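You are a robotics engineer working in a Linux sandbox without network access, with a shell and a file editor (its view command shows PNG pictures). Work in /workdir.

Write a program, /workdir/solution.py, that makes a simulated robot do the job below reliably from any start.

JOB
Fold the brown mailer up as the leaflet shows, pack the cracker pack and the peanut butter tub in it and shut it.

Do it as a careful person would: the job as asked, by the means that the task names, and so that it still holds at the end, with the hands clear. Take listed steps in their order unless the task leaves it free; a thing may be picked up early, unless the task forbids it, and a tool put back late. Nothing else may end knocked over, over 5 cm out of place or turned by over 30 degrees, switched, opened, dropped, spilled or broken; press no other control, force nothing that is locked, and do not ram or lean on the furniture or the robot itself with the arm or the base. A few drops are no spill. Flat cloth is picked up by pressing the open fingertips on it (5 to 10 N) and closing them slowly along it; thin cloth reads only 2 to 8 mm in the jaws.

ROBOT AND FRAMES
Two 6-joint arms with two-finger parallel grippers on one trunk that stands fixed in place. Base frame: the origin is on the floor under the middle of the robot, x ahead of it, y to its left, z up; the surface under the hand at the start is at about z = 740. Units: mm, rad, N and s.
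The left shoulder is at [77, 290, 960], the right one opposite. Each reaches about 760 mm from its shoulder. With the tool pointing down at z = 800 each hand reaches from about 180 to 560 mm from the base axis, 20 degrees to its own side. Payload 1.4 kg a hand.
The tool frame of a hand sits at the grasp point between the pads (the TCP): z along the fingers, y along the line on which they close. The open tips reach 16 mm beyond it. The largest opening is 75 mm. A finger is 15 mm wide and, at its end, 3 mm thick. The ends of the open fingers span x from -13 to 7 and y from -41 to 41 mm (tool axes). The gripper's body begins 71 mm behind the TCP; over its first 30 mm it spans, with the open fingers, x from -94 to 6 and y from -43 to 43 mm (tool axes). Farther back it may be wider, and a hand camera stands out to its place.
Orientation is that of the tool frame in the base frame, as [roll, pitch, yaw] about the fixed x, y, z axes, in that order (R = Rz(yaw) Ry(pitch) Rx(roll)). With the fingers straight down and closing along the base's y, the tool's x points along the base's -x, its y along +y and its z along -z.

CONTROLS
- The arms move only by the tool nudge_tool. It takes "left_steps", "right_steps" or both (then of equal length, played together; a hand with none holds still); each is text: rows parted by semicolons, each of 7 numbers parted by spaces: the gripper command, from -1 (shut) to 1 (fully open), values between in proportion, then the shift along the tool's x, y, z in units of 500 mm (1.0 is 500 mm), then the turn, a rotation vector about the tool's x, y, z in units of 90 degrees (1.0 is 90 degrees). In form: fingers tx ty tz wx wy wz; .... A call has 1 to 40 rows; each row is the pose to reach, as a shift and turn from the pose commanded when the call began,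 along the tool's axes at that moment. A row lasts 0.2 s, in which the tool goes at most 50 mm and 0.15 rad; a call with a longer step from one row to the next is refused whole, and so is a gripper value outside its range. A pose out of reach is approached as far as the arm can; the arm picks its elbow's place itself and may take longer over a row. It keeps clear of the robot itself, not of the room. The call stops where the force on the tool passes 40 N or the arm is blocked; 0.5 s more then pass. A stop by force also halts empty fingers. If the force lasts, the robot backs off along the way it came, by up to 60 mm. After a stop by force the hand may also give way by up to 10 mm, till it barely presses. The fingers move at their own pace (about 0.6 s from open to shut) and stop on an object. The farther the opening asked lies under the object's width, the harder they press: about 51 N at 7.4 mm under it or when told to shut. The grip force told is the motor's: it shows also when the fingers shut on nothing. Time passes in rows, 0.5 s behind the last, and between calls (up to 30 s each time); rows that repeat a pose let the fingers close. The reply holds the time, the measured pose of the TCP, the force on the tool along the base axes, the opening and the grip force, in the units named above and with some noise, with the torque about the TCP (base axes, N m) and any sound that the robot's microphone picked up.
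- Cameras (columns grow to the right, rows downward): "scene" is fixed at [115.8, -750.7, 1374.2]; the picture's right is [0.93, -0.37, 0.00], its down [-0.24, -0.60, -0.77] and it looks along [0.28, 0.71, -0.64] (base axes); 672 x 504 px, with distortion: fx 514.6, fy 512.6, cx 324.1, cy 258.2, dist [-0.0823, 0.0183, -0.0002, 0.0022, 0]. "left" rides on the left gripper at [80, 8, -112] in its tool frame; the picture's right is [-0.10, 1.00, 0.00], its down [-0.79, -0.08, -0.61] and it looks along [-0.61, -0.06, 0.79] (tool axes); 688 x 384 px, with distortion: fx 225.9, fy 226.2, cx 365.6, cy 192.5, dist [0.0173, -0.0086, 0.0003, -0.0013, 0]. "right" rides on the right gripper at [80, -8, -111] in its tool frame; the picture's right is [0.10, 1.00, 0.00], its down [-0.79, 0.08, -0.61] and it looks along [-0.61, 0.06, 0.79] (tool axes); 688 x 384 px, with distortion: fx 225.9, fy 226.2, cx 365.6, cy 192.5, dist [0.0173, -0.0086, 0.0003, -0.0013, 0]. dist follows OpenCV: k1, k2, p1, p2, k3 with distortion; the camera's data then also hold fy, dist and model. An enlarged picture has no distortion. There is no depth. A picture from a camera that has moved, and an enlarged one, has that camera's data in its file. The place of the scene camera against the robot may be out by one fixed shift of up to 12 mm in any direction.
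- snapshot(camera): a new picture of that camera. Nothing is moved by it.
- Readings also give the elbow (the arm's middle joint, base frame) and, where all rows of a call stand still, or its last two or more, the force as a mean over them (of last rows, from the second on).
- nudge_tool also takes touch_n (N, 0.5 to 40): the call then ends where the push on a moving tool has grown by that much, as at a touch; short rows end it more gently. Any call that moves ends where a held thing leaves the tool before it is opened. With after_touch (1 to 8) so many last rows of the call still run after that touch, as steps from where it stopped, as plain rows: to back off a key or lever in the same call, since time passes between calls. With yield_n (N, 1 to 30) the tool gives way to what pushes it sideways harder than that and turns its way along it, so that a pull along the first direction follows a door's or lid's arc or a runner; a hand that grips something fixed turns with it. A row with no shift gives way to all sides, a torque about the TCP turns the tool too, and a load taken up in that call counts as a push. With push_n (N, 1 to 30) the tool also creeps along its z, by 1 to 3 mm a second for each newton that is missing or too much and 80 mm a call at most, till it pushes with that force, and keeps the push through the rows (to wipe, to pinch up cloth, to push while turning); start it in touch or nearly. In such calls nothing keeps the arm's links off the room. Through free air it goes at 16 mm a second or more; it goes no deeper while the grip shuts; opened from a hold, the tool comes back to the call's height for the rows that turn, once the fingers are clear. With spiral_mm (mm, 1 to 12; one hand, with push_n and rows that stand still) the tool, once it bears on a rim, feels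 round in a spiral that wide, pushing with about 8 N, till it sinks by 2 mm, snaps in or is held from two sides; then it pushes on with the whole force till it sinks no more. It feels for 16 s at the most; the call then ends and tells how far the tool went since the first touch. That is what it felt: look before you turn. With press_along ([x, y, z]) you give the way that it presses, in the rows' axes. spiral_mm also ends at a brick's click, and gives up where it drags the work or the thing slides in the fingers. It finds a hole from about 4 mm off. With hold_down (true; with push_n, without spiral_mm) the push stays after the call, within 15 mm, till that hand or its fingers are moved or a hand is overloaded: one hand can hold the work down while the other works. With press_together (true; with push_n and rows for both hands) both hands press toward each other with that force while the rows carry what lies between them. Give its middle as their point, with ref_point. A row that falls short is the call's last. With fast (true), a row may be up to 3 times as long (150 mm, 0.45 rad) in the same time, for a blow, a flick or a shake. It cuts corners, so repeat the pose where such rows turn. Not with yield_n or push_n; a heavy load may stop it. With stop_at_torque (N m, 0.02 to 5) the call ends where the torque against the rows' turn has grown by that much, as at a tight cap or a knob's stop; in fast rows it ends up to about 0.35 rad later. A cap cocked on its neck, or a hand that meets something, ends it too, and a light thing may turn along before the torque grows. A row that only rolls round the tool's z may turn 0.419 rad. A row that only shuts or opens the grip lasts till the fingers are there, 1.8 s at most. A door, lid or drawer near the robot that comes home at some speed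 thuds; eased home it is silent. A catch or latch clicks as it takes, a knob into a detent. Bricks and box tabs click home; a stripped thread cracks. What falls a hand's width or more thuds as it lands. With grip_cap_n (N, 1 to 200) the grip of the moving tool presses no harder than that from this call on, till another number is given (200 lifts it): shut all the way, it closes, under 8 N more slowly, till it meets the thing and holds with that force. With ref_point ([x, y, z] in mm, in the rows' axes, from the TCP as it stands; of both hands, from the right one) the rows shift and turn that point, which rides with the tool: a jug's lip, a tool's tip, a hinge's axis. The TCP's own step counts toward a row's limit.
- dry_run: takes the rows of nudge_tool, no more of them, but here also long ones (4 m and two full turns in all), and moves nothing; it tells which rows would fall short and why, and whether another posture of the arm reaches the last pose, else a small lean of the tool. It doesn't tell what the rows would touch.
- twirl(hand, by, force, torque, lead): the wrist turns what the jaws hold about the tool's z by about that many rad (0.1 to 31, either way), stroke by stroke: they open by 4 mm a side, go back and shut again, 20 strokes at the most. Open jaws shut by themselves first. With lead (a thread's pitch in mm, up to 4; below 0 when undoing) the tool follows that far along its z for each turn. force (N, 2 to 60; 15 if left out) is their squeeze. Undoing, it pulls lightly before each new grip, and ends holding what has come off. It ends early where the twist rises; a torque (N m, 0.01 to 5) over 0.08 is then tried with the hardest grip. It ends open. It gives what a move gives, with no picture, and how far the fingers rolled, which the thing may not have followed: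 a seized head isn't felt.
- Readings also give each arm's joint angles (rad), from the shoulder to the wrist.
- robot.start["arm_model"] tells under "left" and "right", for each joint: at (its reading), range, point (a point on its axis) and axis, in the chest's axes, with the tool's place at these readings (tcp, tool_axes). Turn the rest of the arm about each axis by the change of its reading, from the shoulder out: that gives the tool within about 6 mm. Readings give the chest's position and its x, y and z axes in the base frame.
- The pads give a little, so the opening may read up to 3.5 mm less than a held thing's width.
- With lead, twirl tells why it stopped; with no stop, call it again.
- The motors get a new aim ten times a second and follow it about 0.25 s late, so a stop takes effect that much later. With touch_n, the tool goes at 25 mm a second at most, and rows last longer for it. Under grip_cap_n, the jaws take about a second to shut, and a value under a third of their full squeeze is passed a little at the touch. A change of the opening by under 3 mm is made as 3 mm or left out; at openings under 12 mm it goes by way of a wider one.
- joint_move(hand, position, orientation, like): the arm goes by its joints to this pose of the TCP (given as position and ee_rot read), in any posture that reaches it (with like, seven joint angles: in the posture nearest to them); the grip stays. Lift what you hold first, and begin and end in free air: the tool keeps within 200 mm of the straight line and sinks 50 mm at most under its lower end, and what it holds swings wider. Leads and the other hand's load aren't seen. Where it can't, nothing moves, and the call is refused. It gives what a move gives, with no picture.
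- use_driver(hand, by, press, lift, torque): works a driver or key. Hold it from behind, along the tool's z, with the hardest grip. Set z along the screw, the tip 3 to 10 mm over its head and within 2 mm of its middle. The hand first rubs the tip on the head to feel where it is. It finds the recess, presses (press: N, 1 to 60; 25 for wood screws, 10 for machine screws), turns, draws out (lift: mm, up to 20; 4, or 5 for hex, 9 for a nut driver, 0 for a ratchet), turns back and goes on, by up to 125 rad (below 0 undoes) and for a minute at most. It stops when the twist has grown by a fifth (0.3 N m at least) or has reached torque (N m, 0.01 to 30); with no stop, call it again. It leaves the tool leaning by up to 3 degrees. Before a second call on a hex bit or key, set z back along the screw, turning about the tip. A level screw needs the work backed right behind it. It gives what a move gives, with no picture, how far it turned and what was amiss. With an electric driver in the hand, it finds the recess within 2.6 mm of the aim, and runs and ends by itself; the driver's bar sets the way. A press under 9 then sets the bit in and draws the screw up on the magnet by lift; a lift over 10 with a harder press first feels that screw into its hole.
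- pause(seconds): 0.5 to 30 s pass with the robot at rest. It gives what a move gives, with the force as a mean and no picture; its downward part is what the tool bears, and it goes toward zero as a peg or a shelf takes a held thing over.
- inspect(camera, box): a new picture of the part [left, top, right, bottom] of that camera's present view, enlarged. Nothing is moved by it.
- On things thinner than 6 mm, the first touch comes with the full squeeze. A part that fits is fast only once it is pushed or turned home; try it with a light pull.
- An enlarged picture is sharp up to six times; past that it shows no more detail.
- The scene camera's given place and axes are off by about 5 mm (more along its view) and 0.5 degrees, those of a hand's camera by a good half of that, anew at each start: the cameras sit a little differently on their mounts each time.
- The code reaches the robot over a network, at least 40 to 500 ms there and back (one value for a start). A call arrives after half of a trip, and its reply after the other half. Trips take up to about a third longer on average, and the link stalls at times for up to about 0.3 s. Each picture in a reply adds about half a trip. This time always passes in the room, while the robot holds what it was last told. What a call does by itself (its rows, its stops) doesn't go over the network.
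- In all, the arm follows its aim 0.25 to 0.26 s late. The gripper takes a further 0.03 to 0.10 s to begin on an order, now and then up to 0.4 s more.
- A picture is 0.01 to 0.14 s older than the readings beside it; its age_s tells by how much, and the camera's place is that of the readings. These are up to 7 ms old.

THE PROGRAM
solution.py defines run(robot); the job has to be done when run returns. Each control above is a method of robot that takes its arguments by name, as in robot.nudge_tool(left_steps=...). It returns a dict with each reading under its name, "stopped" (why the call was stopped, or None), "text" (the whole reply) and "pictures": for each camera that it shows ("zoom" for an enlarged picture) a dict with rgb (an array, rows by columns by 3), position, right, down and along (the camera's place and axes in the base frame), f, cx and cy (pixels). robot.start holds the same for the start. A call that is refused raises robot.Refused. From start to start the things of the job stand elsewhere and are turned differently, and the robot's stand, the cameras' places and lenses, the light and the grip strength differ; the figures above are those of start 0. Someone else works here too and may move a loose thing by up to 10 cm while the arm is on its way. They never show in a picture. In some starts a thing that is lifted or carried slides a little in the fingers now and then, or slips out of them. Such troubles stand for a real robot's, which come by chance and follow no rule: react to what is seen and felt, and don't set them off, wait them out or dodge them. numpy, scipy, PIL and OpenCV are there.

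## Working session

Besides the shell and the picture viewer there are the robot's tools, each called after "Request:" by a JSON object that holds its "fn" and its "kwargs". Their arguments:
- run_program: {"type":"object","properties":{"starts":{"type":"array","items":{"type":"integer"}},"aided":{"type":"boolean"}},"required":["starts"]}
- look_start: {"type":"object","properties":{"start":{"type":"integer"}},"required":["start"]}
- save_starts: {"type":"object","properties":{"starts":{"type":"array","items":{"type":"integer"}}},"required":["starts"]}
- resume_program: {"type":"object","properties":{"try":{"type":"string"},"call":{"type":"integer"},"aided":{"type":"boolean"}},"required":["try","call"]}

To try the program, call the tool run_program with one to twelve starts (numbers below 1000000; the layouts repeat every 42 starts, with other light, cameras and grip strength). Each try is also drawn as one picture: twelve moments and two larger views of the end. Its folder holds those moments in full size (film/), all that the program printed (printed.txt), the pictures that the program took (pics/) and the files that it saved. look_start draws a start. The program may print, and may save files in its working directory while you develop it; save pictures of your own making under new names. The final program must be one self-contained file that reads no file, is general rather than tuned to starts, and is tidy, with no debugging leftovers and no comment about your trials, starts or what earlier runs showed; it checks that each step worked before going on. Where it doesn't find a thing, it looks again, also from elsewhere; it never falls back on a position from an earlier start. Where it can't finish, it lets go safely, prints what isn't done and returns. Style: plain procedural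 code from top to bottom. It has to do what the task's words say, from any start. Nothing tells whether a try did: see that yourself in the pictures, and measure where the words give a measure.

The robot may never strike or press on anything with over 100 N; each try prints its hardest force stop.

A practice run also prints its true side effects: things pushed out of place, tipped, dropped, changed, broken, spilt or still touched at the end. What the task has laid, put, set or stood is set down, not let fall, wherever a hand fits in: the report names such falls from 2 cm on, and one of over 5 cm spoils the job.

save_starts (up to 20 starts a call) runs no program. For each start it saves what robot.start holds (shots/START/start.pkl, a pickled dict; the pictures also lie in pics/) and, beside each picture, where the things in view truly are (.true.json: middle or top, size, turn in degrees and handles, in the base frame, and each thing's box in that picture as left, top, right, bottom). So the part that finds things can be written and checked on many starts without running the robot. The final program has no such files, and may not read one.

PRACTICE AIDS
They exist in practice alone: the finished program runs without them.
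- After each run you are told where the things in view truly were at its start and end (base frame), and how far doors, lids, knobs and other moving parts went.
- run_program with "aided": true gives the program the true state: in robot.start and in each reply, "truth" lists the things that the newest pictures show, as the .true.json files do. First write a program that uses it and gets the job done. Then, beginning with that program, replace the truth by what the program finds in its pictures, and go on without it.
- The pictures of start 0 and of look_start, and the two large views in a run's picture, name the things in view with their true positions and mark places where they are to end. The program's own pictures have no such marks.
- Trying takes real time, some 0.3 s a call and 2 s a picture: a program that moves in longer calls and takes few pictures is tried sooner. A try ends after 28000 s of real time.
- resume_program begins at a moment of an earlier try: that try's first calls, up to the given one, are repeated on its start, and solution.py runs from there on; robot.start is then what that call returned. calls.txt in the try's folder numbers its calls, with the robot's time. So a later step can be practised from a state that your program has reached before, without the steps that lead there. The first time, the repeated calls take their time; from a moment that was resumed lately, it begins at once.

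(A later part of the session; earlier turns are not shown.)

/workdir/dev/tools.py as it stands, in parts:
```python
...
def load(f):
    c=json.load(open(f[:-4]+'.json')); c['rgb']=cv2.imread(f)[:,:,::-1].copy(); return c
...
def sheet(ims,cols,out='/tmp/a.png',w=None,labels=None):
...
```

```bash
cd /workdir; cat dev/hooks.py dev/head.py dev/build.sh dev/lid_068.py; echo ------; tail -n 75 dev/lid_066_solution.py
```

```text
# ================================================================ development only
import pickle, os, time, sys
np.set_printoptions(precision=1, suppress=True, linewidth=220)
DEV = {'calls': 0, 'truth': {}, 'n': 0, 'minmargin': 9, 'force': 0}
SHORT = {'front wall': 'front', 'back wall': 'back', 'lid': 'lid', 'tuck flap': 'flap'}
for _h in HANDS:
    SHORT.update({_h + ' front ear': _h + ' front ear', _h + ' back ear': _h + ' back ear', _h + ' outer wall': _h + ' outer',
                  _h + ' wall top': _h + ' top', _h + ' inner wall': _h + ' inner', _h + ' lid wing': _h + ' wing'})
ABBR = {n: (n[0].upper() if n != 'flap' else 'T') if ' ' not in n else ''.join(w[0] for w in n.split()) for n in NAMES[1:]}

def note_truth(r):
    t = r.get('truth')
    if isinstance(t, dict): t = t['things']
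    DEV['fresh'] = {}
    for x in t or []:
        n = x['name'].replace('brown mailer ', '')
        DEV['truth'][SHORT.get(n, n)] = DEV['fresh'][SHORT.get(n, n)] = x

class Proxy:
    def __init__(self, robot):
        self.robot = robot; self.start = robot.start; self.Refused = robot.Refused; note_truth(robot.start)
    def __getattr__(self, name):
        def call(**kw):
            r = getattr(self.robot, name)(**kw); DEV['calls'] += 1
            note_truth(r); trace(r)
            open('texts.txt', 'a').write('#%d %s\n%s\n' % (DEV['calls'], name, r['text'][:1800]))
            if r.get('stopped'): print('  STOP call', DEV['calls'], r['stopped'][:150])
            if 'out of reach' in r['text']: print('  REACH call', DEV['calls'], [l[:200] for l in r['text'].split('\n') if 'reach' in l])
            for l in r['text'].split('\n'):
                if any(w in l.lower() for w in ('click', 'thud', 'sound', 'heard')): print('  SOUND call', DEV['calls'], l[:150])
            return r
        return call

def true_folds():
    return {n: DEV['truth'][n]['now'] for n in NAMES[1:] if n in DEV['truth']}

def true_place():
    m = DEV['truth'].get('brown mailer')
    return np.array([m['centre'][0], m['centre'][1], (m['yaw'] + 270) % 360 - 180]) if m else np.full(3, np.nan)

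def angles():
    return ' '.join('%s%s%.0f' % (ABBR[n], '=' if n in DEV['fresh'] else '~', a) for n, a in true_folds().items() if abs(a) >= 1.5 and not (n in DEV.get('done', {}) and abs(a - DEV['done'][n]) < 3))

def show(tag='', *hands):
    m = DEV['truth'].get('brown mailer', {})
    print(tag, 'c%d' % DEV['calls'], 'box', true_place(), ('tilt %s' % m['tilt']) if m.get('tilt') else '', angles(), *[(h[0] + str(tip_place(h))) for h in hands])

def use_truth():
    forget_mailer(true_place(), (.5, .5, .3)); state['folds'] = true_folds()

def mark(name):
    keep = {k: v for k, v in state.items() if k != 'robot'}
    keep['reply'] = {k: v for k, v in keep['reply'].items() if k != 'pictures'}
    pickle.dump((keep, DEV), open('mark_%s.pkl' % name, 'wb'))
    print('MARK', name, 'call', DEV['calls'], 't=%.0f' % state['reply']['time'])

def restore(robot, run, name):
    keep, dev = pickle.load(open('/workdir/runs/%s/mark_%s.pkl' % (run, name), 'rb'))
    if abs(robot.start['time']-keep['reply']['time'])>3: print('!!! RESUMED AT',robot.start['time'],'MARK AT',keep['reply']['time'])
    DEV.update(dev); state.update(keep); state.setdefault('opening', {h: 0. for h in HANDS}); state.setdefault('unsure', set()); state['robot'] = Proxy(robot)

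def peek(tag=''):
    if 'scene' not in DEV:
        c = state['robot'].snapshot(camera='scene')['pictures']['scene']; DEV['scene'] = {k: v for k, v in c.items() if k != 'rgb'}
    c = DEV['scene']
    p = carry(mailer_pose(), (20, 0, 70)) - c['position']; z = p @ c['along']
    x, y, w = c['cx'] + c['f'] * (p @ c['right']) / z, c['cy'] + c['f'] * (p @ c['down']) / z, c['f'] * 270 / z
    state['robot'].inspect(camera='scene', box=[int(max(0, x - w)), int(max(0, y - .75 * w)), int(min(672, x + w)), int(min(504, y + .75 * w))])
    show('PEEK ' + tag)

def overlay(view, T, folds):
    im = view['rgb'].copy(); hid = view['hidden'] > .5; im[hid] = im[hid] * .7 + np.array([0, 0, 60])
    e = edges_in_view(view, T, folds)
    if len(e[0]):
        for p, q in zip(place_edges(view, e, T, folds)[2], edge_support(view, T, folds)[0]):
            cv2.circle(im, (int(p[0] * 16), int(p[1] * 16)), 12, (0, 255, 0) if q > .4 else (255, 0, 255), -1, cv2.LINE_AA, 4)
    return im

_open_view, _absorb, _match_view, _reading_for, _move = open_view, absorb, match_view, reading_for, move
def open_view(picture, camera):
    view = _open_view(picture, camera); view['call'] = DEV['calls']
    keep = {k: v for k, v in state.items() if k != 'robot'}
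    keep['reply'] = {k: v for k, v in keep['reply'].items() if k != 'pictures'}
    pickle.dump((keep, camera, DEV['truth'], list(DEV['fresh'])), open('view_%03d.pkl' % DEV['calls'], 'wb'))
    return view

def match_view(view, *a, **k):
    m = _match_view(view, *a, **k); m['view'] = view
    return m

def report(m, tag):
    v = m['view']; tf = true_folds()
    cv2.imwrite('fit_%03d.jpg' % v['call'], overlay(v, m['pose'], m['folds'])[:, :, ::-1])
    if DEV.get('quiet') and tag == 'ok': return
    print('  look %d %s %s sup %.2f surp %.0f est-true' % (v['call'], v['camera'], tag, m['support'], m['surprise']), state['x'][66:] - true_place(),
          ' '.join('%s=%.0f(%.0f)' % (ABBR[n], m['folds'][n], tf.get(n, np.nan)) for n in m['doubts']))

def absorb(m):
    _absorb(m); report(m, 'ok')

def reading_for(hand, T):
    DEV['minmargin'] = min(DEV['minmargin'], joint_margin(hand, T))
    if DEV['minmargin'] == joint_margin(hand, T): DEV['worst'] = (hand, joints_for(hand, T))
    return _reading_for(hand, T)

def move(*a, **k):
    DEV['minmargin'] = 9
    r = _move(*a, **k)
    if DEV['minmargin'] < .03: print('  LIMIT call', DEV['calls'], DEV['worst'][0], np.round(DEV['worst'][1], 2).tolist(), 'in', sys._getframe(1).f_code.co_name, sys._getframe(1).f_lineno)
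    return r


def trace(r):
    if 'left_position' in r: DEV['last'] = {k: v for k, v in r.items() if k.startswith(('left_', 'right_'))}
    if 'last' not in DEV: return
    r = DEV['last']
    T = {h: true_tool(h, pose(r[h + '_position'], Rotation.from_euler('xyz', r[h + '_ee_rot']).as_matrix())) for h in HANDS}
    with open('trace.pkl', 'ab') as f:
        pickle.dump((DEV['calls'], DEV['truth'], list(DEV['fresh']), T, {h: r[h + '_opening'] for h in HANDS}, state['x'][66:].copy()), f)

def lag(h):
    return (carry(inverse(mailer_pose()) @ aimed(h), TIP) * (1, SIDE[h], 1) - tip_place(h))

def push(h):
    """Force at the tip (mailer axes u, w, z) reckoned from the joints' lag."""
    q = joints_for(h, reading(h)); T, p, ax = arm_chain(h, q)
    J = np.cross(ax, (carry(T, TIP) - p) / 1000); tau = JOINT_STIFFNESS * (joints_for(h, state['command'][h]) - q)
    W = 1 / np.array([.2, .45, .25, .03, .05, .04])
    return mailer_pose()[:3, :3].T @ np.linalg.lstsq(J * W[:, None], tau * W, rcond=None)[0] * (1, SIDE[h], 1)

def showf(tag, h):
    show(tag, h); print('      lag', lag(h), 'F', push(h))

def brief(tag, h):
    print(tag, 'c%d' % DEV['calls'], angles(), 't%s' % DEV['truth'].get('brown mailer', {}).get('tilt'), 'tip', tip_place(h), 'F', push(h))


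def finger(hand,which,w,z,opening,out,lean=25,inward=0,down=0,u=8):
    """which=+1 outer, -1 inner finger"""
    w,z=(w,z)-which*polar(opening/2,-out)
    T=spot(hand,u,w,z,0,out,lean)
    return pressing(hand,T,mailer_pose()[:3,:3]@(0,-SIDE[hand]*inward,-down),TIP+(0,which*SIDE[hand]*opening/2,0)),opening

def ftip(h,which):
    return carry(inverse(mailer_pose())@tool(h),TIP+(0,which*SIDE[h]*state['reply'][h+'_opening']/2,0))*(1,SIDE[h],1)

def pr(tag,h,which):
    print(tag,angles(),ftip(h,which),push(h),state['reply'][h+'_opening'],state['reply'][h+'_grip_force'],true_place())

def zoom_at(camera, point, half):
    v=take_view(camera); p=pixels(v,carry(mailer_in(v),point))
    state['robot'].inspect(camera=camera,box=[int(max(0,p[0]-half)),int(max(0,p[1]-half*.56)),int(min(688,p[0]+half)),int(min(384,p[1]+half*.56))])

def tab(h):
    f=true_folds(); a,b,c=np.radians(np.cumsum([f[h+' outer'],f[h+' top'],f[h+' inner']]))
    return 'A%.1f B%.1f C%.1f tab w %.2f z %.2f'%(f[h+' outer'],f[h+' top'],f[h+' inner'],108.3+69*np.cos(a)+6.8*np.cos(b)+69.9*np.cos(c),1.5+69*np.sin(a)+6.8*np.sin(b)+69.9*np.sin(c)-1.5*abs(np.cos(c)))
#!/bin/bash
cd /workdir; cat src/*.py dev/hooks.py dev/${1:-e1}.py > solution.py; python3 -c "import ast;ast.parse(open('solution.py').read())"
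def finger(hand,which,w,z,opening,out,lean=25,inward=0,down=0,u=8):
    """which=+1 outer, -1 inner finger"""
    w,z=(w,z)-which*polar(opening/2,-out)
    T=spot(hand,u,w,z,0,out,lean)
    return pressing(hand,T,mailer_pose()[:3,:3]@(0,-SIDE[hand]*inward,-down),TIP+(0,which*SIDE[hand]*opening/2,0)),opening

def ftip(h,which):
    return carry(inverse(mailer_pose())@tool(h),TIP+(0,which*SIDE[h]*state['reply'][h+'_opening']/2,0))*(1,SIDE[h],1)

def pr(tag,h,which):
    print(tag,angles(),ftip(h,which),push(h),state['reply'][h+'_opening'],state['reply'][h+'_grip_force'],true_place())

def zoom_at(camera, point, half):
    v=take_view(camera); p=pixels(v,carry(mailer_in(v),point))
    state['robot'].inspect(camera=camera,box=[int(max(0,p[0]-half)),int(max(0,p[1]-half*.56)),int(min(688,p[0]+half)),int(min(384,p[1]+half*.56))])

def tab(h):
    f=true_folds(); a,b,c=np.radians(np.cumsum([f[h+' outer'],f[h+' top'],f[h+' inner']]))
    return 'A%.1f B%.1f C%.1f tab w %.2f z %.2f'%(f[h+' outer'],f[h+' top'],f[h+' inner'],108.3+69*np.cos(a)+6.8*np.cos(b)+69.9*np.cos(c),1.5+69*np.sin(a)+6.8*np.sin(b)+69.9*np.sin(c)-1.5*abs(np.cos(c)))

def lid_push(hand, T, lid, inward, along, closing):
    F = lid_frame(lid)[:3, :3] @ (-closing, -SIDE[hand] * inward, -along)
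    return pressing(hand, T, F)

def wing_jaws(hand,lid,wing,behind,inward=0,along=0,closing=0):
    w,depth=polar(36,wing)+(97,0)+polar(4,wing-90)
    return lid_push(hand,spot(hand,(behind-depth)/2,w,72,90,68,frame=lid_frame(lid)),lid,inward,along,closing),behind+depth

def corner_jaws(hand,lid,flap,reach=39,press=0,w=20):
    frame=lid_frame(lid)@pose((0,0,128.5),turn('y',90-flap/2))
    half,depth=polar(reach,flap/2)+polar(1.5,flap/2-90)
    return pressing(hand,spot(hand,0,w,-depth,90,35,frame=frame),-press*frame[:3,2]),min(75,2*half)

def run(robot):
    restore(robot,'067_start16','corner')
    h,k='right','left'
    move({h:corner_jaws(h,50,120,press=1),k:(wing_jaws(k,50,172,1.5)[0],0)},step=6); show('50')
    move({k:[tool(k)]*2},step=8)
    T=tool(k); up=lid_frame(50)[:3,0]
    move({k:[(pose(-up*3)@T,14),(pose(-up*8)@T,28),(pose(-up*8)@backed(T,25),28),(pose(-up*8)@backed(T,55),28)]},step=8); show('open')
    move({k:spot(k,-20,190,170,40,40,15)})
    for l in (56,62,66,70):
        move({h:corner_jaws(h,l,120,press=1)},step=6); show('lid %s'%l,h)
    peek(); mark('tucked')
    def on_lid(l,s=85): return spot(k,*carry(inverse(mailer_pose())@lid_frame(l),(1.5,60,s)),20,25,10)
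    move({k:(raised(on_lid(70),50),0)}); move({k:[on_lid(70),pushing(k,on_lid(72),(0,0,-2.5))]},step=6); show('holds',k)
    move({h:[tool(h),(raised(tool(h),8),60),(raised(tool(h),20),75),raised(tool(h),80)]},step=6); show('free',k)
    for l in (78,84,90):
        move({k:pushing(k,on_lid(l),(0,0,-5))},step=5); show('press %s'%l,k)
    move({k:[pushing(k,on_lid(90),(0,0,-10))]*10},step=5); show('press',k)
    lift_off([k],80); peek('shut'); state['robot'].pause(seconds=20); peek('later')
------
    q = joints_for(h, reading(h)); T, p, ax = arm_chain(h, q)
    J = np.cross(ax, (carry(T, TIP) - p) / 1000); tau = JOINT_STIFFNESS * (joints_for(h, state['command'][h]) - q)
    W = 1 / np.array([.2, .45, .25, .03, .05, .04])
    return mailer_pose()[:3, :3].T @ np.linalg.lstsq(J * W[:, None], tau * W, rcond=None)[0] * (1, SIDE[h], 1)

def showf(tag, h):
    show(tag, h); print('      lag', lag(h), 'F', push(h))

def brief(tag, h):
    print(tag, 'c%d' % DEV['calls'], angles(), 't%s' % DEV['truth'].get('brown mailer', {}).get('tilt'), 'tip', tip_place(h), 'F', push(h))


def finger(hand,which,w,z,opening,out,lean=25,inward=0,down=0,u=8):
    """which=+1 outer, -1 inner finger"""
    w,z=(w,z)-which*polar(opening/2,-out)
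    T=spot(hand,u,w,z,0,out,lean)
    return pressing(hand,T,mailer_pose()[:3,:3]@(0,-SIDE[hand]*inward,-down),TIP+(0,which*SIDE[hand]*opening/2,0)),opening

def ftip(h,which):
    return carry(inverse(mailer_pose())@tool(h),TIP+(0,which*SIDE[h]*state['reply'][h+'_opening']/2,0))*(1,SIDE[h],1)

def pr(tag,h,which):
    print(tag,angles(),ftip(h,which),push(h),state['reply'][h+'_opening'],state['reply'][h+'_grip_force'],true_place())

def zoom_at(camera, point, half):
    v=take_view(camera); p=pixels(v,carry(mailer_in(v),point))
    state['robot'].inspect(camera=camera,box=[int(max(0,p[0]-half)),int(max(0,p[1]-half*.56)),int(min(688,p[0]+half)),int(min(384,p[1]+half*.56))])

def tab(h):
    f=true_folds(); a,b,c=np.radians(np.cumsum([f[h+' outer'],f[h+' top'],f[h+' inner']]))
    return 'A%.1f B%.1f C%.1f tab w %.2f z %.2f'%(f[h+' outer'],f[h+' top'],f[h+' inner'],108.3+69*np.cos(a)+6.8*np.cos(b)+69.9*np.cos(c),1.5+69*np.sin(a)+6.8*np.sin(b)+69.9*np.sin(c)-1.5*abs(np.cos(c)))

def lid_push(hand, T, lid, inward, along, closing):
    F = lid_frame(lid)[:3, :3] @ (-closing, -SIDE[hand] * inward, -along)
    return pressing(hand, T, F)

def wing_jaws(hand,lid,wing,behind,inward=0,along=0,closing=0):
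    w,depth=polar(36,wing)+(97,0)+polar(4,wing-90)
    return lid_push(hand,spot(hand,(behind-depth)/2,w,72,90,68,frame=lid_frame(lid)),lid,inward,along,closing),behind+depth

def corner_jaws(hand,lid,flap,reach=39,press=0,w=15):
    frame=lid_frame(lid)@pose((0,0,128.5),turn('y',90-flap/2))
    half,depth=polar(reach,flap/2)+polar(1.5,flap/2-90)
    return pressing(hand,spot(hand,0,w,-depth,90,22,frame=frame),-press*frame[:3,2]),min(75,2*half)

def run(robot):
    restore(robot,'063_start16','ready')
    state['folds']=true_folds(); state['command']['left']=reading('left'); resync(HANDS)
    lid=state['folds']['lid']; W={h:state['folds'][h+' wing']-22 for h in HANDS}
    G={h:wing_jaws(h,lid,W[h],12) for h in HANDS}
    move({h:[(backed(G[h][0],70),G[h][1]),backed(G[h][0],40)] for h in HANDS}); show('beside','left','right')
    move(G,step=15); settle({h:G[h][0] for h in HANDS}); show('astride','left','right')
    move({h:[wing_jaws(h,lid,W[h]+t*(118-W[h]),b,2*t) for t,b in ((.33,12),(.66,12),(.85,10),(1,2))] for h in HANDS},step=6); show('wing','left','right')
    move({h:[wing_jaws(h,lid,a,1.5) for a in (135,150,165)] for h in HANDS},step=6); show('wing','left','right')
    move({h:[(aimed(h),0)]*4 for h in HANDS}); show('shut','left','right'); print([state['reply'][h+'_opening'] for h in HANDS])
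    for l in (0,10,20,30,40,50,58):
        move({h:(wing_jaws(h,l,172,1.5,0,6*np.cos(np.radians(l)),2*min(1,l/20))[0],0) for h in HANDS},step=8); show('lid %s'%l,'left','right'); print('     ',push('left'),push('right'))
    mark('down')
    move({h:[(wing_jaws(h,l,172,1.5)[0],0) for l in (50,45)] for h in HANDS},step=8); show('back')
    move({h:[wing_jaws(h,45,a,2) for a in (160,140,120,100,70)] for h in HANDS},step=8); show('open')
    move({h:backed(aimed(h),60) for h in HANDS},step=15)
    move({k:spot(k,-60,150,160,20,20,15) for k in HANDS}); peek('wings in')
    loosen(5,2); state['folds']=true_folds()
    for k in HANDS: look(k,{'lid':5,'flap':5})
    mark('in')
    h='right'; lid=state['folds']['lid']; flap=state['folds']['flap']
    G=corner_jaws(h,lid,flap)[0]
    move({h:(backed(G,50),75)}); move({h:G},step=10); show('corner',h)
    l=max(lid+5,48)
    move({h:corner_jaws(h,l,flap,press=1)},step=6); show('preload',h)
    for a in (70,85,100,118):
        move({h:corner_jaws(h,l,a,press=1)},step=5); show('flap %s'%a,h)
    for l in (56,63,70):
        move({h:corner_jaws(h,l,118,press=1)},step=6); show('lid %s'%l,h)
    peek(); mark('tucked')
```

```bash
cd /workdir; cat dev/coll.py dev/tools.py dev/draw.py; echo; echo ---- 049; tail -n 50 runs/049_start16/solution.py; echo ---- 033;  tail -n 40 runs/033_start16/solution.py; ls runs | tr '\n' ' '
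```

```text
import sys; sys.path.insert(0,'/workdir/dev')
from draw import *
g=lib('z'); globals().update({k:v for k,v in g.items() if not k.startswith('__')})
state['x']=np.r_[ARM_MEAN,ARM_MEAN,np.zeros(6),370,0,0]; state['folds']={}
def panel_points(step=3):
    out={}
    for k,n in enumerate(NAMES):
        I,J=np.nonzero(SHEET[::2*step,::2*step]==k+1); p=np.c_[J*step-160,I*step-275,np.full(len(I),1.5)]
        out[n]=np.vstack([p,RIM_POINT[RIM_PANEL==k]+(0,0,1.5)])
    return out
PP=panel_points()
def hulls(opening): return [ConvexHull(p,qhull_options='QJ').equations for p in hand_parts(opening)]
def dist(T,opening,pts):
    q=carry(inverse(T),pts); return min((q@h[:,:3].T+h[:,3]).max(1).min() for h in hulls(opening))
def card_clear(T,opening,folds,skip=(),limit=8):
    P=panel_poses(folds); r={n:dist(T,opening,carry(mailer_pose()@P[n],PP[n]))-1.5 for n in NAMES if n not in skip}
    return {n:round(v) for n,v in r.items() if v<limit}
def hand_cloud(T,opening):
    rs=np.random.default_rng(0); out=[]
    for p in hand_parts(opening):
        i,j=np.triu_indices(len(p),1); out+= [p]+[p[i]*t+p[j]*(1-t) for t in (.25,.5,.75)]
    return carry(T,np.vstack(out))
def hands_clear(A,B,oa=10,ob=10): return round(min(dist(A,oa,hand_cloud(B,ob)),dist(B,ob,hand_cloud(A,oa))))
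def low(T,o=10): return round(hand_cloud(T,o)[:,2].min()-740)
def body(T,o=10):
    c=hand_cloud(T,o); c=c[c[:,2]<865]; return round(c[:,0].min()) if len(c) else 999
TRAY={'front':88,'back':87,'lid':-2}
for h in HANDS: TRAY.update({h+' front ear':90,h+' back ear':90,h+' outer':90,h+' top':81,h+' inner':99})
def pic(scenes,views='rfq',centre=(30,0,120),scale=.7):
    ims=[];lab=[]
    for name,folds,tools,op in scenes:
        F=faces_of(mailer_pose(),folds,tools,op)
        for v in views: ims.append(render(F,*VIEWS[v],carry(mailer_pose(),centre),scale)); lab.append('%s %s'%(name,v))
    sheet(ims,len(views) if len(views)>1 else 3,labels=lab)
import sys,json,pickle,glob,os
import numpy as np,cv2
np.set_printoptions(precision=1,suppress=True,linewidth=220)
def load(f):
    c=json.load(open(f[:-4]+'.json')); c['rgb']=cv2.imread(f)[:,:,::-1].copy(); return c
def lib(upto='z'):
    g={}
    exec(compile(''.join(open(f).read() for f in sorted(glob.glob('/workdir/src/*.py')) if os.path.basename(f)[0]<=upto),'lib','exec'),g)
    return g
def overlay(g,view,T,folds,scale=1,color=None):
    im=cv2.resize(view['rgb'],None,fx=scale,fy=scale,interpolation=cv2.INTER_CUBIC)
    hid=cv2.resize(view['hidden'],None,fx=scale,fy=scale,interpolation=cv2.INTER_NEAREST)>.5; im[hid]=im[hid]*.7+np.array([0,0,60])
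    e=g['edges_in_view'](view,T,folds)
    if len(e[0]):
        w=g['place_edges'](view,e,T,folds)[2]
        s=g['edge_support'](view,T,folds)[0]
        for p,q in zip((w+.5)*scale-.5,s): cv2.circle(im,(int(p[0]*16),int(p[1]*16)),14,color or ((0,255,0) if q>.4 else (255,0,255)),-1,cv2.LINE_AA,4)
    return im
def sheet(ims,cols,out='/tmp/a.png',w=None,labels=None):
    if w: ims=[cv2.resize(i,(w,int(i.shape[0]*w/i.shape[1])),interpolation=cv2.INTER_AREA) for i in ims]
    H=max(i.shape[0] for i in ims);W=max(i.shape[1] for i in ims)
    M=np.zeros((H*((len(ims)+cols-1)//cols),W*cols,3),np.uint8)
    for k,i in enumerate(ims):
        i=np.ascontiguousarray(i)
        if labels: cv2.putText(i,str(labels[k]),(4,16),0,.5,(0,255,255),1,cv2.LINE_AA)
        M[H*(k//cols):H*(k//cols)+i.shape[0],W*(k%cols):W*(k%cols)+i.shape[1]]=i
    cv2.imwrite(out,M[:,:,::-1])
def truebox(g,things):
    t={x['name']:x for x in things}
    m=t['brown mailer']; c=np.array(m['centre'][:2]); yaw=m['yaw']+90
    return g['pose']([c[0],c[1],740],g['turn']('z',yaw))
"""python3 dev/draw.py RUN call[,call..] [views]  -> /tmp/a.png (true state from several sides)"""
import sys; sys.path.insert(0,'/workdir/dev')
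from tools import *
from scipy.spatial import ConvexHull
g=lib('f'); globals().update({k:v for k,v in g.items() if not k.startswith('__')})
VIEWS={'r':(-90,8),'l':(90,8),'f':(180,12),'t':(180,89.9),'q':(-135,30),'p':(135,30),'b':(-40,30)}
def faces_of(T,folds,tools,openings,goods=()):
    F=[]; P=panel_poses(folds)
    for k,n in enumerate(NAMES):
        o=np.array(PANELS[n][3],float); A=T@P[n]
        lo,hi=carry(A,np.c_[o,np.zeros(len(o))]),carry(A,np.c_[o,np.full(len(o),3.)])
        tint=np.array([0,0,0]) if ' ' not in n else np.array([0,35,0]) if 'ear' in n else np.array([0,0,70]) if 'wing' in n else np.array([25,0,0])
        F+=[(lo,np.array([190,120,50])+tint),(hi,np.array([200,185,160])+tint)]+[(np.array([lo[i-1],lo[i],hi[i],hi[i-1]]),np.array([70,40,10])) for i in range(len(o))]
    def solid(p,c):
        h=ConvexHull(p,qhull_options='QJ'); F.extend((p[s],np.array(c)) for s in h.simplices)
    for h,A in tools.items():
        for p in hand_parts(openings[h]): solid(carry(A,p),(90,130,220) if h=='left' else (220,90,90))
    for p,c in goods: solid(p,c)
    return F
def render(F,az,el,centre,scale=.85,size=(420,300)):
    az,el=np.radians([az,el]); d=np.array([np.cos(az)*np.cos(el),np.sin(az)*np.cos(el),np.sin(el)])
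    r=np.array([-np.sin(az),np.cos(az),0]); up=np.cross(d,r); W,H=size[0]*2,size[1]*2
    im=np.full((H,W,3),245,np.uint8); Z=np.full((H,W),-1e9,np.float32); I=np.zeros((H,W),np.int32)
    for k,(p,c) in enumerate(F):
        q=np.c_[(p-centre)@r*scale*2+W/2,-(p-centre)@up*scale*2+H/2,(p-centre)@d]
        n=np.cross(p-p[0],np.roll(p,-1,0)-p[0]).sum(0); n/=np.linalg.norm(n)+1e-9
        if abs(n@d)<2e-3: continue
        x0,y0=np.clip(q[:,:2].min(0).astype(int),0,(W,H)); x1,y1=np.clip(q[:,:2].max(0).astype(int)+2,0,(W,H))
        if x1<=x0 or y1<=y0: continue
        m=np.zeros((y1-y0,x1-x0),np.uint8); cv2.fillPoly(m,[np.int32((q[:,:2]-(x0,y0))*8)],1,shift=3)
        a=np.linalg.lstsq(np.c_[q[:,:2],np.ones(len(q))],q[:,2],rcond=None)[0]
        z=np.clip(a[0]*np.arange(x0,x1)[None]+a[1]*np.arange(y0,y1)[:,None]+a[2],q[:,2].min(),q[:,2].max())
        w=(m>0)&(z>Z[y0:y1,x0:x1]); Z[y0:y1,x0:x1][w]=z[w]
        im[y0:y1,x0:x1][w]=np.clip(c*(.6+.45*abs(n@(.6*d+.5*up+.3*r))),0,255)
    return cv2.resize(im,size,interpolation=cv2.INTER_AREA)
PIV={'front':(-66.5,0),'back':(66.5,0),'lid':(135.5,0),'flap':(264,0)}
for h,s in SIDE.items(): PIV.update({h+' outer':(0,s*108.3),h+' top':(0,s*177.3),h+' inner':(0,s*184.1),h+' front ear':(-101,s*105),h+' back ear':(101,s*105)})
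def true_scene(truth,fresh):
    folds={n:truth[n]['now'] for n in NAMES[1:] if n in truth}; m=truth['brown mailer']
    T=pose((*m['centre'][:2],740),turn('z',m['yaw']+90))
    if m.get('tilt') or 'brown mailer' not in fresh:
        P=panel_poses(folds); ns=[n for n in PIV if n in fresh]
        if len(ns)>=4:
            a=np.array([carry(P[n],(*PIV[n],1.5)) for n in ns]); b=np.array([truth[n]['pivot'] for n in ns])
            R=Rotation.align_vectors(b-b.mean(0),a-a.mean(0))[0].as_matrix(); T=pose(b.mean(0)-R@a.mean(0),R)
    goods=[]
    for n,c in (('cracker pack',(30,60,160)),('peanut butter tub',(240,140,20))):
        if n in truth:
            t=truth[n]; s=np.array(t['size'])/2
            p=np.array([(a,b,z) for a in(-1,1) for b in(-1,1) for z in(-1,1)] if 'pack' in n else [(np.cos(a),np.sin(a),z) for a in np.arange(12)*np.pi/6 for z in(-1,1)])*s
            goods.append((carry(pose(t['centre'],turn('z',t['yaw'])),p),c))
    return T,folds,goods
def read_trace(run):
    out={}; f=open(glob.glob('/workdir/runs/%s*/trace.pkl'%run)[0],'rb')
    while True:
        try: t=pickle.load(f); out[t[0]]=t
        except EOFError: return out
if __name__=='__main__':
    tr=read_trace(sys.argv[1]); views=sys.argv[3] if len(sys.argv)>3 else 'rq'; scale=float(sys.argv[4]) if len(sys.argv)>4 else .8; ims=[];lab=[]
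    for c in map(int,sys.argv[2].split(',')):
        _,truth,fresh,tools,op,_=tr[c]; T,folds,goods=true_scene(truth,fresh); F=faces_of(T,folds,tools,op,goods)
        for v in views: ims.append(render(F,*VIEWS[v],carry(T,eval(sys.argv[5]) if len(sys.argv)>5 else (50,0,90)),scale)); lab.append('%d %s'%(c,v))
    sheet(ims,len(views) if len(views)>1 else 3,labels=lab)

---- 049
    w,z=polar(opening/2,-out)+(w,z)
    return pushing(hand,spot(hand,u,w,z,0,out,lean),(0,0,-down)),opening

def fold_front_ear(hand):
    start = state['folds'][hand + ' front ear'] - 22
    move({hand: [ear_jaws(hand, start, 100), ear_jaws(hand, start, 75)]}, step=30)
    move({hand: [ear_jaws(hand, degrees) for degrees in np.linspace(start, 165, 12)]}, step=8)
    move({hand: [(on_front_wall(hand, 64), 20)] + [(on_front_wall(hand, 64), 0)] * 3 + [(on_front_wall(hand, 64), 22)] * 2
          + [ear_jaws(hand, degrees) for degrees in (165, 150, 130, 110, 90, 70)] + [ear_jaws(hand, 70, 100)]}, step=12)

def run(robot):
    restore(robot,'047_start16','front')
    D={'left back ear':4,'right back ear':4,'back':6,'left front ear':12,'right front ear':12,'front':8}
    state['folds'].update({'left front ear':-40,'right front ear':-40,'front':90}); loosen(4,2)
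    move({'right':(spot('right',-40,150,120,50,20,0),0)})
    lift_off(['left'],110); move({'left':spot('left',-40,150,120,50,20)})
    look('right',D); look('left',D)
    for h in ('right','left'):
        o=other(h)
        hold_front_wall(o); brief('held',o)
        fold_front_ear(h); brief('ear',h)
        let_go(o,30); lift_off([o],60); show()
    move({k:(spot(k,-40,150,120,50,20,0),0) for k in HANDS})
    state['folds'].update({'left front ear':92,'right front ear':92}); loosen(3,2)
    look('left',D); look('right',D); show()
    mark('fronts')
    D={'back':6,'front':4}
    h='right'
    for g in HANDS: move({g:(spot(g,-20,170,120,20,20,0),36)})
    print(take_back_ear('right',0)); turn_back_wall('right',62,5); brief('62','right')
    loosen(2,1); look('left',D)
    print(take_back_ear('left',3)); let_go('right',36); move({'right':[raised(tool('right'),45),spot('right',-20,200,130,0,20,15)]},step=20)
    turn_back_wall('left',89,15); brief('90','left')
    loosen(2,1); look('right',D); show()
    mark('kept')
    keep=aimed('left')
    pivot=mailer_pose()@pose((0,108,0))
    move({'left':pivot@pose(rotation=turn('x',-5))@inverse(pivot)@keep},step=5); brief('roll','left')
    move({h:[jaws(h,275,90,0,35,5),jaws(h,272,22,0,35,5)]},step=25)
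    move({h:[jaws(h,265,7,0,35,5),jaws(h,234,7,0,35,5)]},step=8); brief('under',h)
    move({'left':keep,h:jaws(h,232,20,0,35,5)},step=5); brief('down',h)
    for k in [(228,45,10,35,10),(212,75,40,35,15),(190,100,60,35,25),(160,118,75,35,30),(125,125,75,35,30),(95,120,75,35,30)]:
        move({h:jaws(h,*k)},step=8); brief(k[:2],h)
    mark('up')
    for k in [(75,105,75,35,30),(62,85,70,30,30),(57,66,64,20,30),(60,50,58,12,30,0,2),(68,38,50,5,30,0,3),(75,30,42,0,30,0,4),(83,24,32,-3,30,0,5),(92,21,20,-3,30,0,6),(100,18,8,-3,30,0,6)]:
        move({h:jaws(h,*k)},step=6,grip_cap_n=15); brief(k[:2],h); print('    ',state['reply'][h+'_opening'],state['reply'][h+'_grip_force'])
    print(set_grip(h,0)); brief('sq',h)
    print(set_grip(h,40)); brief('open',h)
    lift_off([h],90)
    peek()
---- 033
def push(h):
    """Force at the tip (mailer axes u, w, z) reckoned from the joints' lag."""
    q = joints_for(h, reading(h)); T, p, ax = arm_chain(h, q)
    J = np.cross(ax, (carry(T, TIP) - p) / 1000); tau = JOINT_STIFFNESS * (joints_for(h, state['command'][h]) - q)
    W = 1 / np.array([.2, .45, .25, .03, .05, .04])
    return mailer_pose()[:3, :3].T @ np.linalg.lstsq(J * W[:, None], tau * W, rcond=None)[0] * (1, SIDE[h], 1)

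def showf(tag, h):
    show(tag, h); print('      lag', lag(h), 'F', push(h))

def brief(tag, h):
    print(tag, 'c%d' % DEV['calls'], angles(), 't%s' % DEV['truth'].get('brown mailer', {}).get('tilt'), 'tip', tip_place(h), 'F', push(h))


def resync(h):
    T = state['command'][h]
    state['reply'] = state['robot'].joint_move(hand=h, position=T[:3, 3].tolist(), orientation=Rotation.from_matrix(T[:3, :3]).as_euler('xyz').tolist())

def run(robot):
    restore(robot,'028_start16','pre')
    state['folds']['back']=36; state['x'][66]+=35; loosen(12,6)
    move({k:(spot(k,0,140,120,30,10,10),0) for k in HANDS})
    print(lag('left'),lag('right'))
    resync('left'); resync('right'); print(state['reply']['text'])
    print(lag('left'),lag('right'))
    D={'left back ear':4,'right back ear':4,'back':6}
    look('left',D); look('right',D)
    mark('pre')
    hold_floor('left')
    fold_front_wall('right'); show('front'); state['folds']['front']=90
    mark('front')
    fold_front_ear('right'); show('ear')
    lift_off(['left'],100); move({k:spot(k,-20,140,110,60,20) for k in HANDS})
    hold_floor('right')
    fold_front_ear('left'); show('ear')
    lift_off(['right'],100)
    move({k:(spot(k,30,140,130,10,10,0),0) for k in HANDS})
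    state['folds'].update({'left front ear':91,'right front ear':91}); D.update({'left front ear':8,'right front ear':8,'front':6}); loosen(3,2)
    look('left',D); look('right',D); show()
    mark('fronts')
002_start0 003_start0 004_start13 005_start1 006_start1 007_start1 008_start1 009_start1 010_start1 011_start1 012_start1 013_start1 013_start13 013_start3 014_start16 015_start16 016_start16 017_start16 018_start16 019_start16 020_start16 021_start16 022_start16 023_start16 024_start16 025_start16 026_start16 027_start16 028_start16 029_start16 030_start16 031_start16 032_start16 033_start16 034_start16 035_start16 036_start16 037_start16 038_start16 039_start16 040_start16 041_start16 042_start16 043_start16 044_start16 045_start16 046_start16 047_start16 048_start16 049_start16 050_start16 051_start16 052_start16 053_start16 054_start16 055_start16 056_start16 057_start16 058_start16 059_start16 060_start16 061_start16 062_start16 063_start16 064_start16 065_start16 066_start16 067_start16 068_start16 
```

```bash
cd /workdir; for r in 014 028 047 057 058 059 061 062; do echo "=========== $r"; awk '/^def run\(robot\)/{f=1} f' runs/${r}_start16/solution.py; done
```

```text
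=========== 014
def run(robot):
    begin(Proxy(robot))
    find_blank()
    survey([(20,130,110,80,15,0)])
    for k in range(2):
        slide_mailer((330,-40,0) if robot.start['left_position'][0]>0 else 0,(0,140,30,0)); show('slid'); print(state['x'][66:])
        survey([(-30,130,70,0,40,0),(20,110,140,40,0,20)] if k==0 else [(20,150,60,70,10,-10)])
    mark('flat')
    H=spot('left',-50,92,3,0,45)
    move({'left':raised(H,50),'right':spot('right',115,190,60,0,12)})
    press_down({'left':H},10); show('held','left')
    A=lambda u,w,z,out=12,yaw=0: spot('right',u,w,z,yaw,out)
    move({'right':A(105,185,15)})
    move({'right':[A(105,182,-3),A(105,152,-2),A(105,150,22)]},step=6); show('scoop','right')
    move({'right':[A(105,140,14,35),A(108,122,6,52)]},step=8); show('under','right')
    move({'right':[A(112,100,5,55),A(112,88,9,55)]},step=6); show('under2','right'); peek()
    def arc(a,r=48,w=88,out=55):
        a=np.radians(a); return A(66.5+r*np.cos(a)+7*np.sin(a),w,1.5+r*np.sin(a)-4*np.cos(a),out)
    for a,b in ((20,45),(45,70),(70,95),(95,125)):
        move({'right':[arc(c) for c in np.linspace(a,b,3)]},step=8); show('arc %d'%b,'right')
    peek()
    mark('b125')
    move({'left':[H,spot('left',-50,110,15,0,45),spot('left',-50,230,60,0,45)]},step=15); show('free','right')
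    for a,b in ((135,150),(160,175),(180,190)):
        move({'right':[arc(c) for c in np.linspace(a,b,3)]},step=8); show('arc %d'%b,'right')
    peek()
    move({'right':[arc(c) for c in (160,130,100,70)]+[A(100,220,60,55)]},step=15); show('released','right')
    peek()
    mark('back')
=========== 028
def run(robot):
    restore(robot,'014_start16','flat'); DEV['quiet']=1
    for h in ('right','left'):
        fold_back_ear(h); show(h); state['folds'][h+' back ear']=91
    mark('ears')
    h='left'; o='right'; DEV['quiet']=0
    move({k:(spot(k,90,125,110),36) for k in HANDS})
    D={'left back ear':8,'right back ear':8}
    look(h,D); look(o,D)
    print(take_back_ear(h,-10)); brief('took',h)
    turn_back_wall(h,50,5); brief('50',h); show()
    loosen(4,3); look(o,{**D,'back':8})
    print(take_back_ear(o,0)); brief('took',o)
    set_grip(h,36); brief('open',o)
    move({h:[backed(aimed(h),45),spot(h,0,200,100,0,10,10)]},step=20)
    turn_back_wall(o,90,5); brief('90',o); show()
    loosen(4,3); look(h,{**D,'back':8})
    mark('b90')
    T=aimed(o); move({o:pose((50,0,0))@T},step=8); show('slid')
    set_grip(o,36); brief('open',o)
    move({o:[backed(aimed(o),45),spot(o,0,200,100,0,10,10)]},step=20); show('away')
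    mark('pre')
=========== 047
def run(robot):
    restore(robot,'033_start16','pre')
    move({'left':spot('left',0,220,130,30,10,10)})
    prise('right',spot('right',-101,50,1.5,90,0,2.2),'front',50); show('prised')
    loosen(3,1); state['folds']['front']=18; look('right',{'front':10})
    move({'right':(spot('right',-100,90,110,90,20),0)})
    hold_floor('left')
    mark('held')
    fold_front_wall('right',18,10); show('front'); state['folds']['front']=90
    mark('front')
    state['robot'].pause(seconds=20); show('later')
=========== 057
def run(robot):
    restore(robot,'053_start16','in')
    h='right'
    move({h:[tool(h)]*2},step=8,grip_cap_n=20); print(tab(h))
    for n in (20,10,5):
        print(n,set_grip(h,0,n),tab(h),state['reply'][h+'_grip_force'])
    T=tool(h)
    for f in (8,14,20):
        move({h:pushing(h,T,(0,0,-f))},step=4); pr(f,h,0); print(tab(h))
    let_go(h,30); print(tab(h))
    lift_off([h],65)
    mark('sunk')
    top=spot(h,0,102,73,0,0,20)
    move({h:(raised(top,25),0)},step=15,grip_cap_n=200); settle({h:raised(top,8)})
    for f in (3,8,14,20):
        move({h:pushing(h,top,(0,0,-f))},step=4); pr(f,h,0); print(tab(h))
    lift_off([h],60); print(tab(h))
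    mark('pressed')
    peek()
=========== 058
def run(robot):
    restore(robot,'057_start16','pressed')
    state['folds'].update({'right outer':90,'right top':81,'right inner':98,'back':86,'front':86,'lid':-6}); loosen(3,3)
    look('right')
    hold_side_wall('right'); brief('held','right')
    let_go('left',30); brief('free','left')
    move({'left':[raised(tool('left'),50),spot('left',-10,190,130,0,20,20)]},step=20); show()
    loosen(2,2); look('left',{'back':4,'lid':5})
    mark('second')
    h='left'
    raise_side(h); pr('up',h,1)
    break_top_crease(h); pr('rel',h,1)
    roll_inner_wall(h); pr('in',h,-1); print(tab(h))
    print('clicks',seat_tabs(h))
    let_go(h,35); let_go('right',35); lift_off(HANDS,75); print(tab(h))
    move({k:spot(k,-20,150,140,20,20,15) for k in HANDS})
    state['folds'].update({'left outer':90,'left top':81,'left inner':98}); loosen(3,3)
    for k in HANDS: look(k,{'back':4,'lid':5,'front':4})
    mark('tray')
    peek()
=========== 059
def run(robot):
    restore(robot,'058_start16','second')
    h='left'
    raise_side(h); pr('up',h,1)
    break_top_crease(h); pr('rel',h,1)
    mark('broken'); roll_inner_wall(h); pr('in',h,-1); print(tab(h))
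    print('clicks',seat_tabs(h))
    let_go(h,35); let_go('right',35); lift_off(HANDS,75); print(tab(h))
    move({k:spot(k,-20,150,140,20,20,15) for k in HANDS})
    state['folds'].update({'left outer':90,'left top':81,'left inner':98}); loosen(3,3)
    for k in HANDS: look(k,{'back':4,'lid':5,'front':4})
    mark('tray')
    peek()
=========== 061
def run(robot):
    restore(robot,'059_start16','broken')
    h='left'; state['reply']=robot.start; state['command'][h]=reading(h); DEV['calls']=222
    for o in (9,8.5,8,7,6,5):
        g(14,200); g(o)
    g(14); g(7.5)
    T=tool(h)
    for f in (8,14,20,25):
        move({h:pushing(h,T,(0,0,-f))},step=4); pr(f,h,0); print(tab(h))
    let_go(h,35); print(tab(h)); let_go('right',35); lift_off(HANDS,75); print(tab(h))
    move({k:spot(k,-20,150,140,20,20,15) for k in HANDS})
    state['folds'].update({'left outer':90,'left top':81,'left inner':98}); loosen(3,3)
    for k in HANDS: resync(k); look(k,{'back':4,'lid':5,'front':4})
    mark('tray')
    peek()
=========== 062
def run(robot):
    restore(robot,'061_start16','tray')
    peek()
    state['folds']=true_folds(); forget_mailer(true_place()+(-4,4,1),(4,4,2))
    move({k:spot(k,-30,150,140,20,20,15) for k in HANDS})
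    for k in HANDS: look(k,{'back':3,'lid':4,'front':3})
    mark('tray')
    take_wings(); show('wings','left','right')
    turn_wing('right',np.linspace(0,143,12),14); brief('R143','right')
    turn_wing('right',np.linspace(143,55,7)); brief('R55','right')
    turn_wing('left',np.linspace(0,143,12),14); brief('L143','left')
    turn_wing('left',np.linspace(143,80,5)); turn_wing('right',[55,68,80]); show('80')
    move({h:[tool(h)]*2 for h in HANDS},step=8); move({h:[(aimed(h),30)]*4 for h in HANDS})
    move({h:backed(tool(h),60) for h in HANDS},step=15); 
    move({k:spot(k,-60,150,160,20,20,15) for k in HANDS}); peek('wings')
    loosen(3,2)
    for k in HANDS: look(k,{'lid':5,'left wing':8,'right wing':8,'flap':5})
    mark('wings')
    h='right'; lid=state['folds']['lid']
    G=on_flap(h,state['folds'].get('flap',0),lid)
    move({h:[(raised(tool(h),120),45),backed(G,80)]}); move({h:G},step=15); settle({h:G}); print(set_grip(h,0)); brief('flap',h)
    for a,l in ((0,lid),(20,-4),(40,-8),(60,-12),(80,-15),(103,-15)):
        move({h:pushing(h,on_flap(h,a,l),(0,0,-6))},step=10); brief(a,h)
    move({h:[aimed(h)]*12}); show()
    move({h:[on_flap(h,a,l) for a,l in ((85,-10),(65,-3))]},step=10); let_go(h,30); move({h:backed(tool(h),70)},step=15)
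    peek('flap'); mark('flap')
```

View /workdir/start0/pics/000_scene.png

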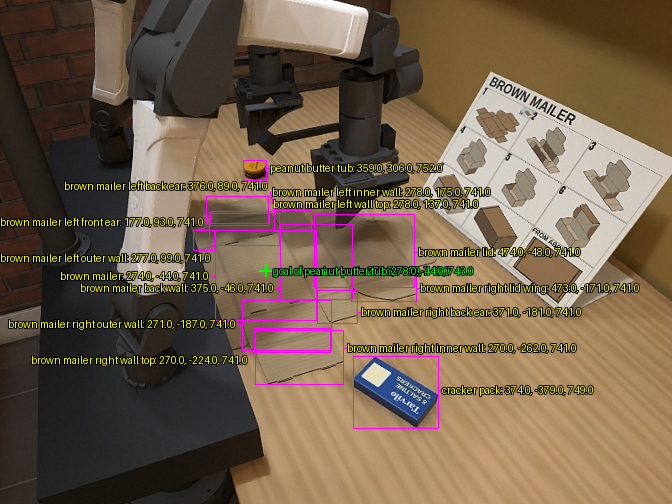

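```bash
cd /workdir
python3 - <<'E'
import json,glob,numpy as np
for s in range(20):
    T={}
    for f in glob.glob('shots/%d/pics/*.true.json'%s):
        j=json.load(open(f)); j=j['things'] if isinstance(j,dict) else j
        for t in j: T[t['name']]=t
    m=T['brown mailer']
    print(s,'box',np.round(m['centre'][:2]),round(m['yaw']+90),[(n[:9],np.round(t['centre'][:2]).tolist(),round(t.get('yaw',0)))+((t['size'],) if n not in('cracker pack','peanut butter tub') else ()) for n,t in T.items() if 'mailer' not in n])
E
cat dev/t_goods.py; awk '/^def fold_back_ear/{f=1} /^def about_back/{f=0} f' runs/028_start16/solution.py | head -40
```

```text
0 box [274. -44.] -1 [('cracker p', [374.0, -379.0], 118), ('peanut bu', [359.0, 306.0], -111)]
1 box [350.  84.] 2 [('cracker p', [416.0, -354.0], 106), ('peanut bu', [471.0, 325.0], -73)]
2 box [322.  39.] -18 [('cracker p', [401.0, -286.0], 57), ('peanut bu', [427.0, 340.0], -65)]
3 box [360. -91.] 13 [('cracker p', [471.0, -479.0], 159), ('peanut bu', [479.0, 244.0], -102)]
4 box [376.  96.] -8 [('cracker p', [528.0, -313.0], 111), ('peanut bu', [520.0, 369.0], -90)]
5 box [361.  54.] 14 [('cracker p', [479.0, -313.0], -153), ('peanut bu', [466.0, 395.0], -111)]
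6 box [390.  78.] -9 [('cracker p', [444.0, -242.0], -5), ('peanut bu', [437.0, 383.0], -126)]
7 box [313.  48.] 21 [('cracker p', [407.0, -247.0], 20), ('peanut bu', [392.0, 415.0], -124)]
8 box [ 440. -165.] -37 [('cracker p', [516.0, -529.0], -79), ('peanut bu', [531.0, 210.0], -53)]
9 box [321.  -8.] 24 [('cracker p', [422.0, -429.0], 114), ('peanut bu', [402.0, 274.0], -84)]
10 box [309. -25.] 32 [('cracker p', [426.0, -326.0], 179), ('peanut bu', [395.0, 332.0], -105)]
11 box [426.   3.] 33 [('cracker p', [443.0, -452.0], -103), ('peanut bu', [451.0, 248.0], -118)]
import sys; sys.path.insert(0,'/workdir/dev')
from tools import *
g=lib('z'); globals().update({k:v for k,v in g.items() if not k.startswith('__')})
import time
class R: pass
for s in range(20):
    r=R(); r.start=pickle.load(open('shots/%d/start.pkl'%s,'rb')); begin(r)
    T={}
    for f in glob.glob('shots/%d/pics/*.true.json'%s):
        t=json.load(open(f)); t=t['things'] if isinstance(t,dict) else t
        for x in t: T[x['name']]=x
    line='%2d'%s
    for name in GOODS:
        for cam in ('left','right','scene'):
            v=open_view(r.start['pictures'][cam],cam); t0=time.time(); p=spot_good(v,name)
            tr=np.r_[T[name]['centre'][:2],T[name]['yaw']]
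            line+=' | %s '%cam[0]+('   -  %4.1f     '%min(99,state['misfit']) if p is None else '%4.0f%4.0f%4.0f %.1f'%(*(p-tr)[:2],((p-tr)[2]+90)%180-90 if name==PACK else 0,state['misfit']))
    print(line)
def fold_back_ear(hand):
    """Folds a back ear right over onto its wall, from where it springs back to upright."""
    holder, hold = other(hand), spot(other(hand), 95, 18, CARD, 10, 22)
    move({holder: (raised(hold, 80), 0), hand: (spot(hand, 95, 185, 80), 0)})
    look(hand)
    press_down({holder: hold}, 18)
    around = scoop(hand, lambda w, z: spot(hand, 95, w, z, out=np.interp(w, (60, 110), (15, 0))), 166.5, 61.5)
    if around:
        flat = spot(hand, 95, 62, 6, out=15)
        move({hand: tip_over(around, 61.5) + [around(degrees, 45) for degrees in range(95, 160, 15)]
              + [flat, pushing(hand, flat, (0, 0, -4))]}, step=7)
        move({hand: [flat, spot(hand, 95, 64, 40, out=10), spot(hand, 95, 80, 85)]}, step=15)
    else:
        lift_off([hand], 80)
    lift_off([holder], 85)

Traceback (most recent call last):
  File "<stdin>", line 8, in <module>
KeyError: 'size'
```

```bash
cd /workdir; python3 - <<'E'
import json,glob,numpy as np
for s in range(12,20):
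    T={}
    for f in glob.glob('shots/%d/pics/*.true.json'%s):
        j=json.load(open(f)); j=j['things'] if isinstance(j,dict) else j
        for t in j: T[t['name']]=t
    m=T['brown mailer']
    print(s,'box',np.round(m['centre'][:2]),round(m['yaw']+90),[(n[:9],np.round(t.get('centre',[0,0])[:2]).tolist(),round(t.get('yaw',0))) for n,t in T.items() if 'mailer' not in n])
E
python3 - <<'E'
import sys; sys.path.insert(0,'/workdir/dev')
from tools import *
sheet([load('/workdir/shots/%d/pics/000_scene.png'%s)['rgb'] for s in (1,4,6,8,12,15,17,18,19)],3,w=480,labels=(1,4,6,8,12,15,17,18,19))
E
```

```text
12 box [365. -39.] -33 [('cracker p', [425.0, -411.0], 67), ('peanut bu', [357.0, 249.0], -66), ('orange t-', [315.0, -778.0], 0)]
13 box [415.  16.] 18 [('cracker p', [529.0, -336.0], 128), ('peanut bu', [468.0, 410.0], -61)]
14 box [380. -71.] 11 [('cracker p', [527.0, -400.0], -108), ('peanut bu', [514.0, 230.0], -109), ('orange t-', [415.0, -778.0], 0)]
15 box [282. 111.] 1 [('cracker p', [382.0, -316.0], -173), ('peanut bu', [363.0, 412.0], -65), ('orange t-', [315.0, -628.0], 0)]
16 box [317. -63.] -31 [('cracker p', [428.0, -468.0], 176), ('peanut bu', [460.0, 274.0], -111)]
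17 box [325.  25.] 11 [('cracker p', [478.0, -321.0], 4), ('peanut bu', [433.0, 307.0], -96)]
18 box [443.  67.] 39 [('cracker p', [488.0, -254.0], 137), ('peanut bu', [482.0, 360.0], -60)]
19 box [282.  46.] 5 [('cracker p', [388.0, -326.0], 55), ('peanut bu', [380.0, 394.0], -118)]
```

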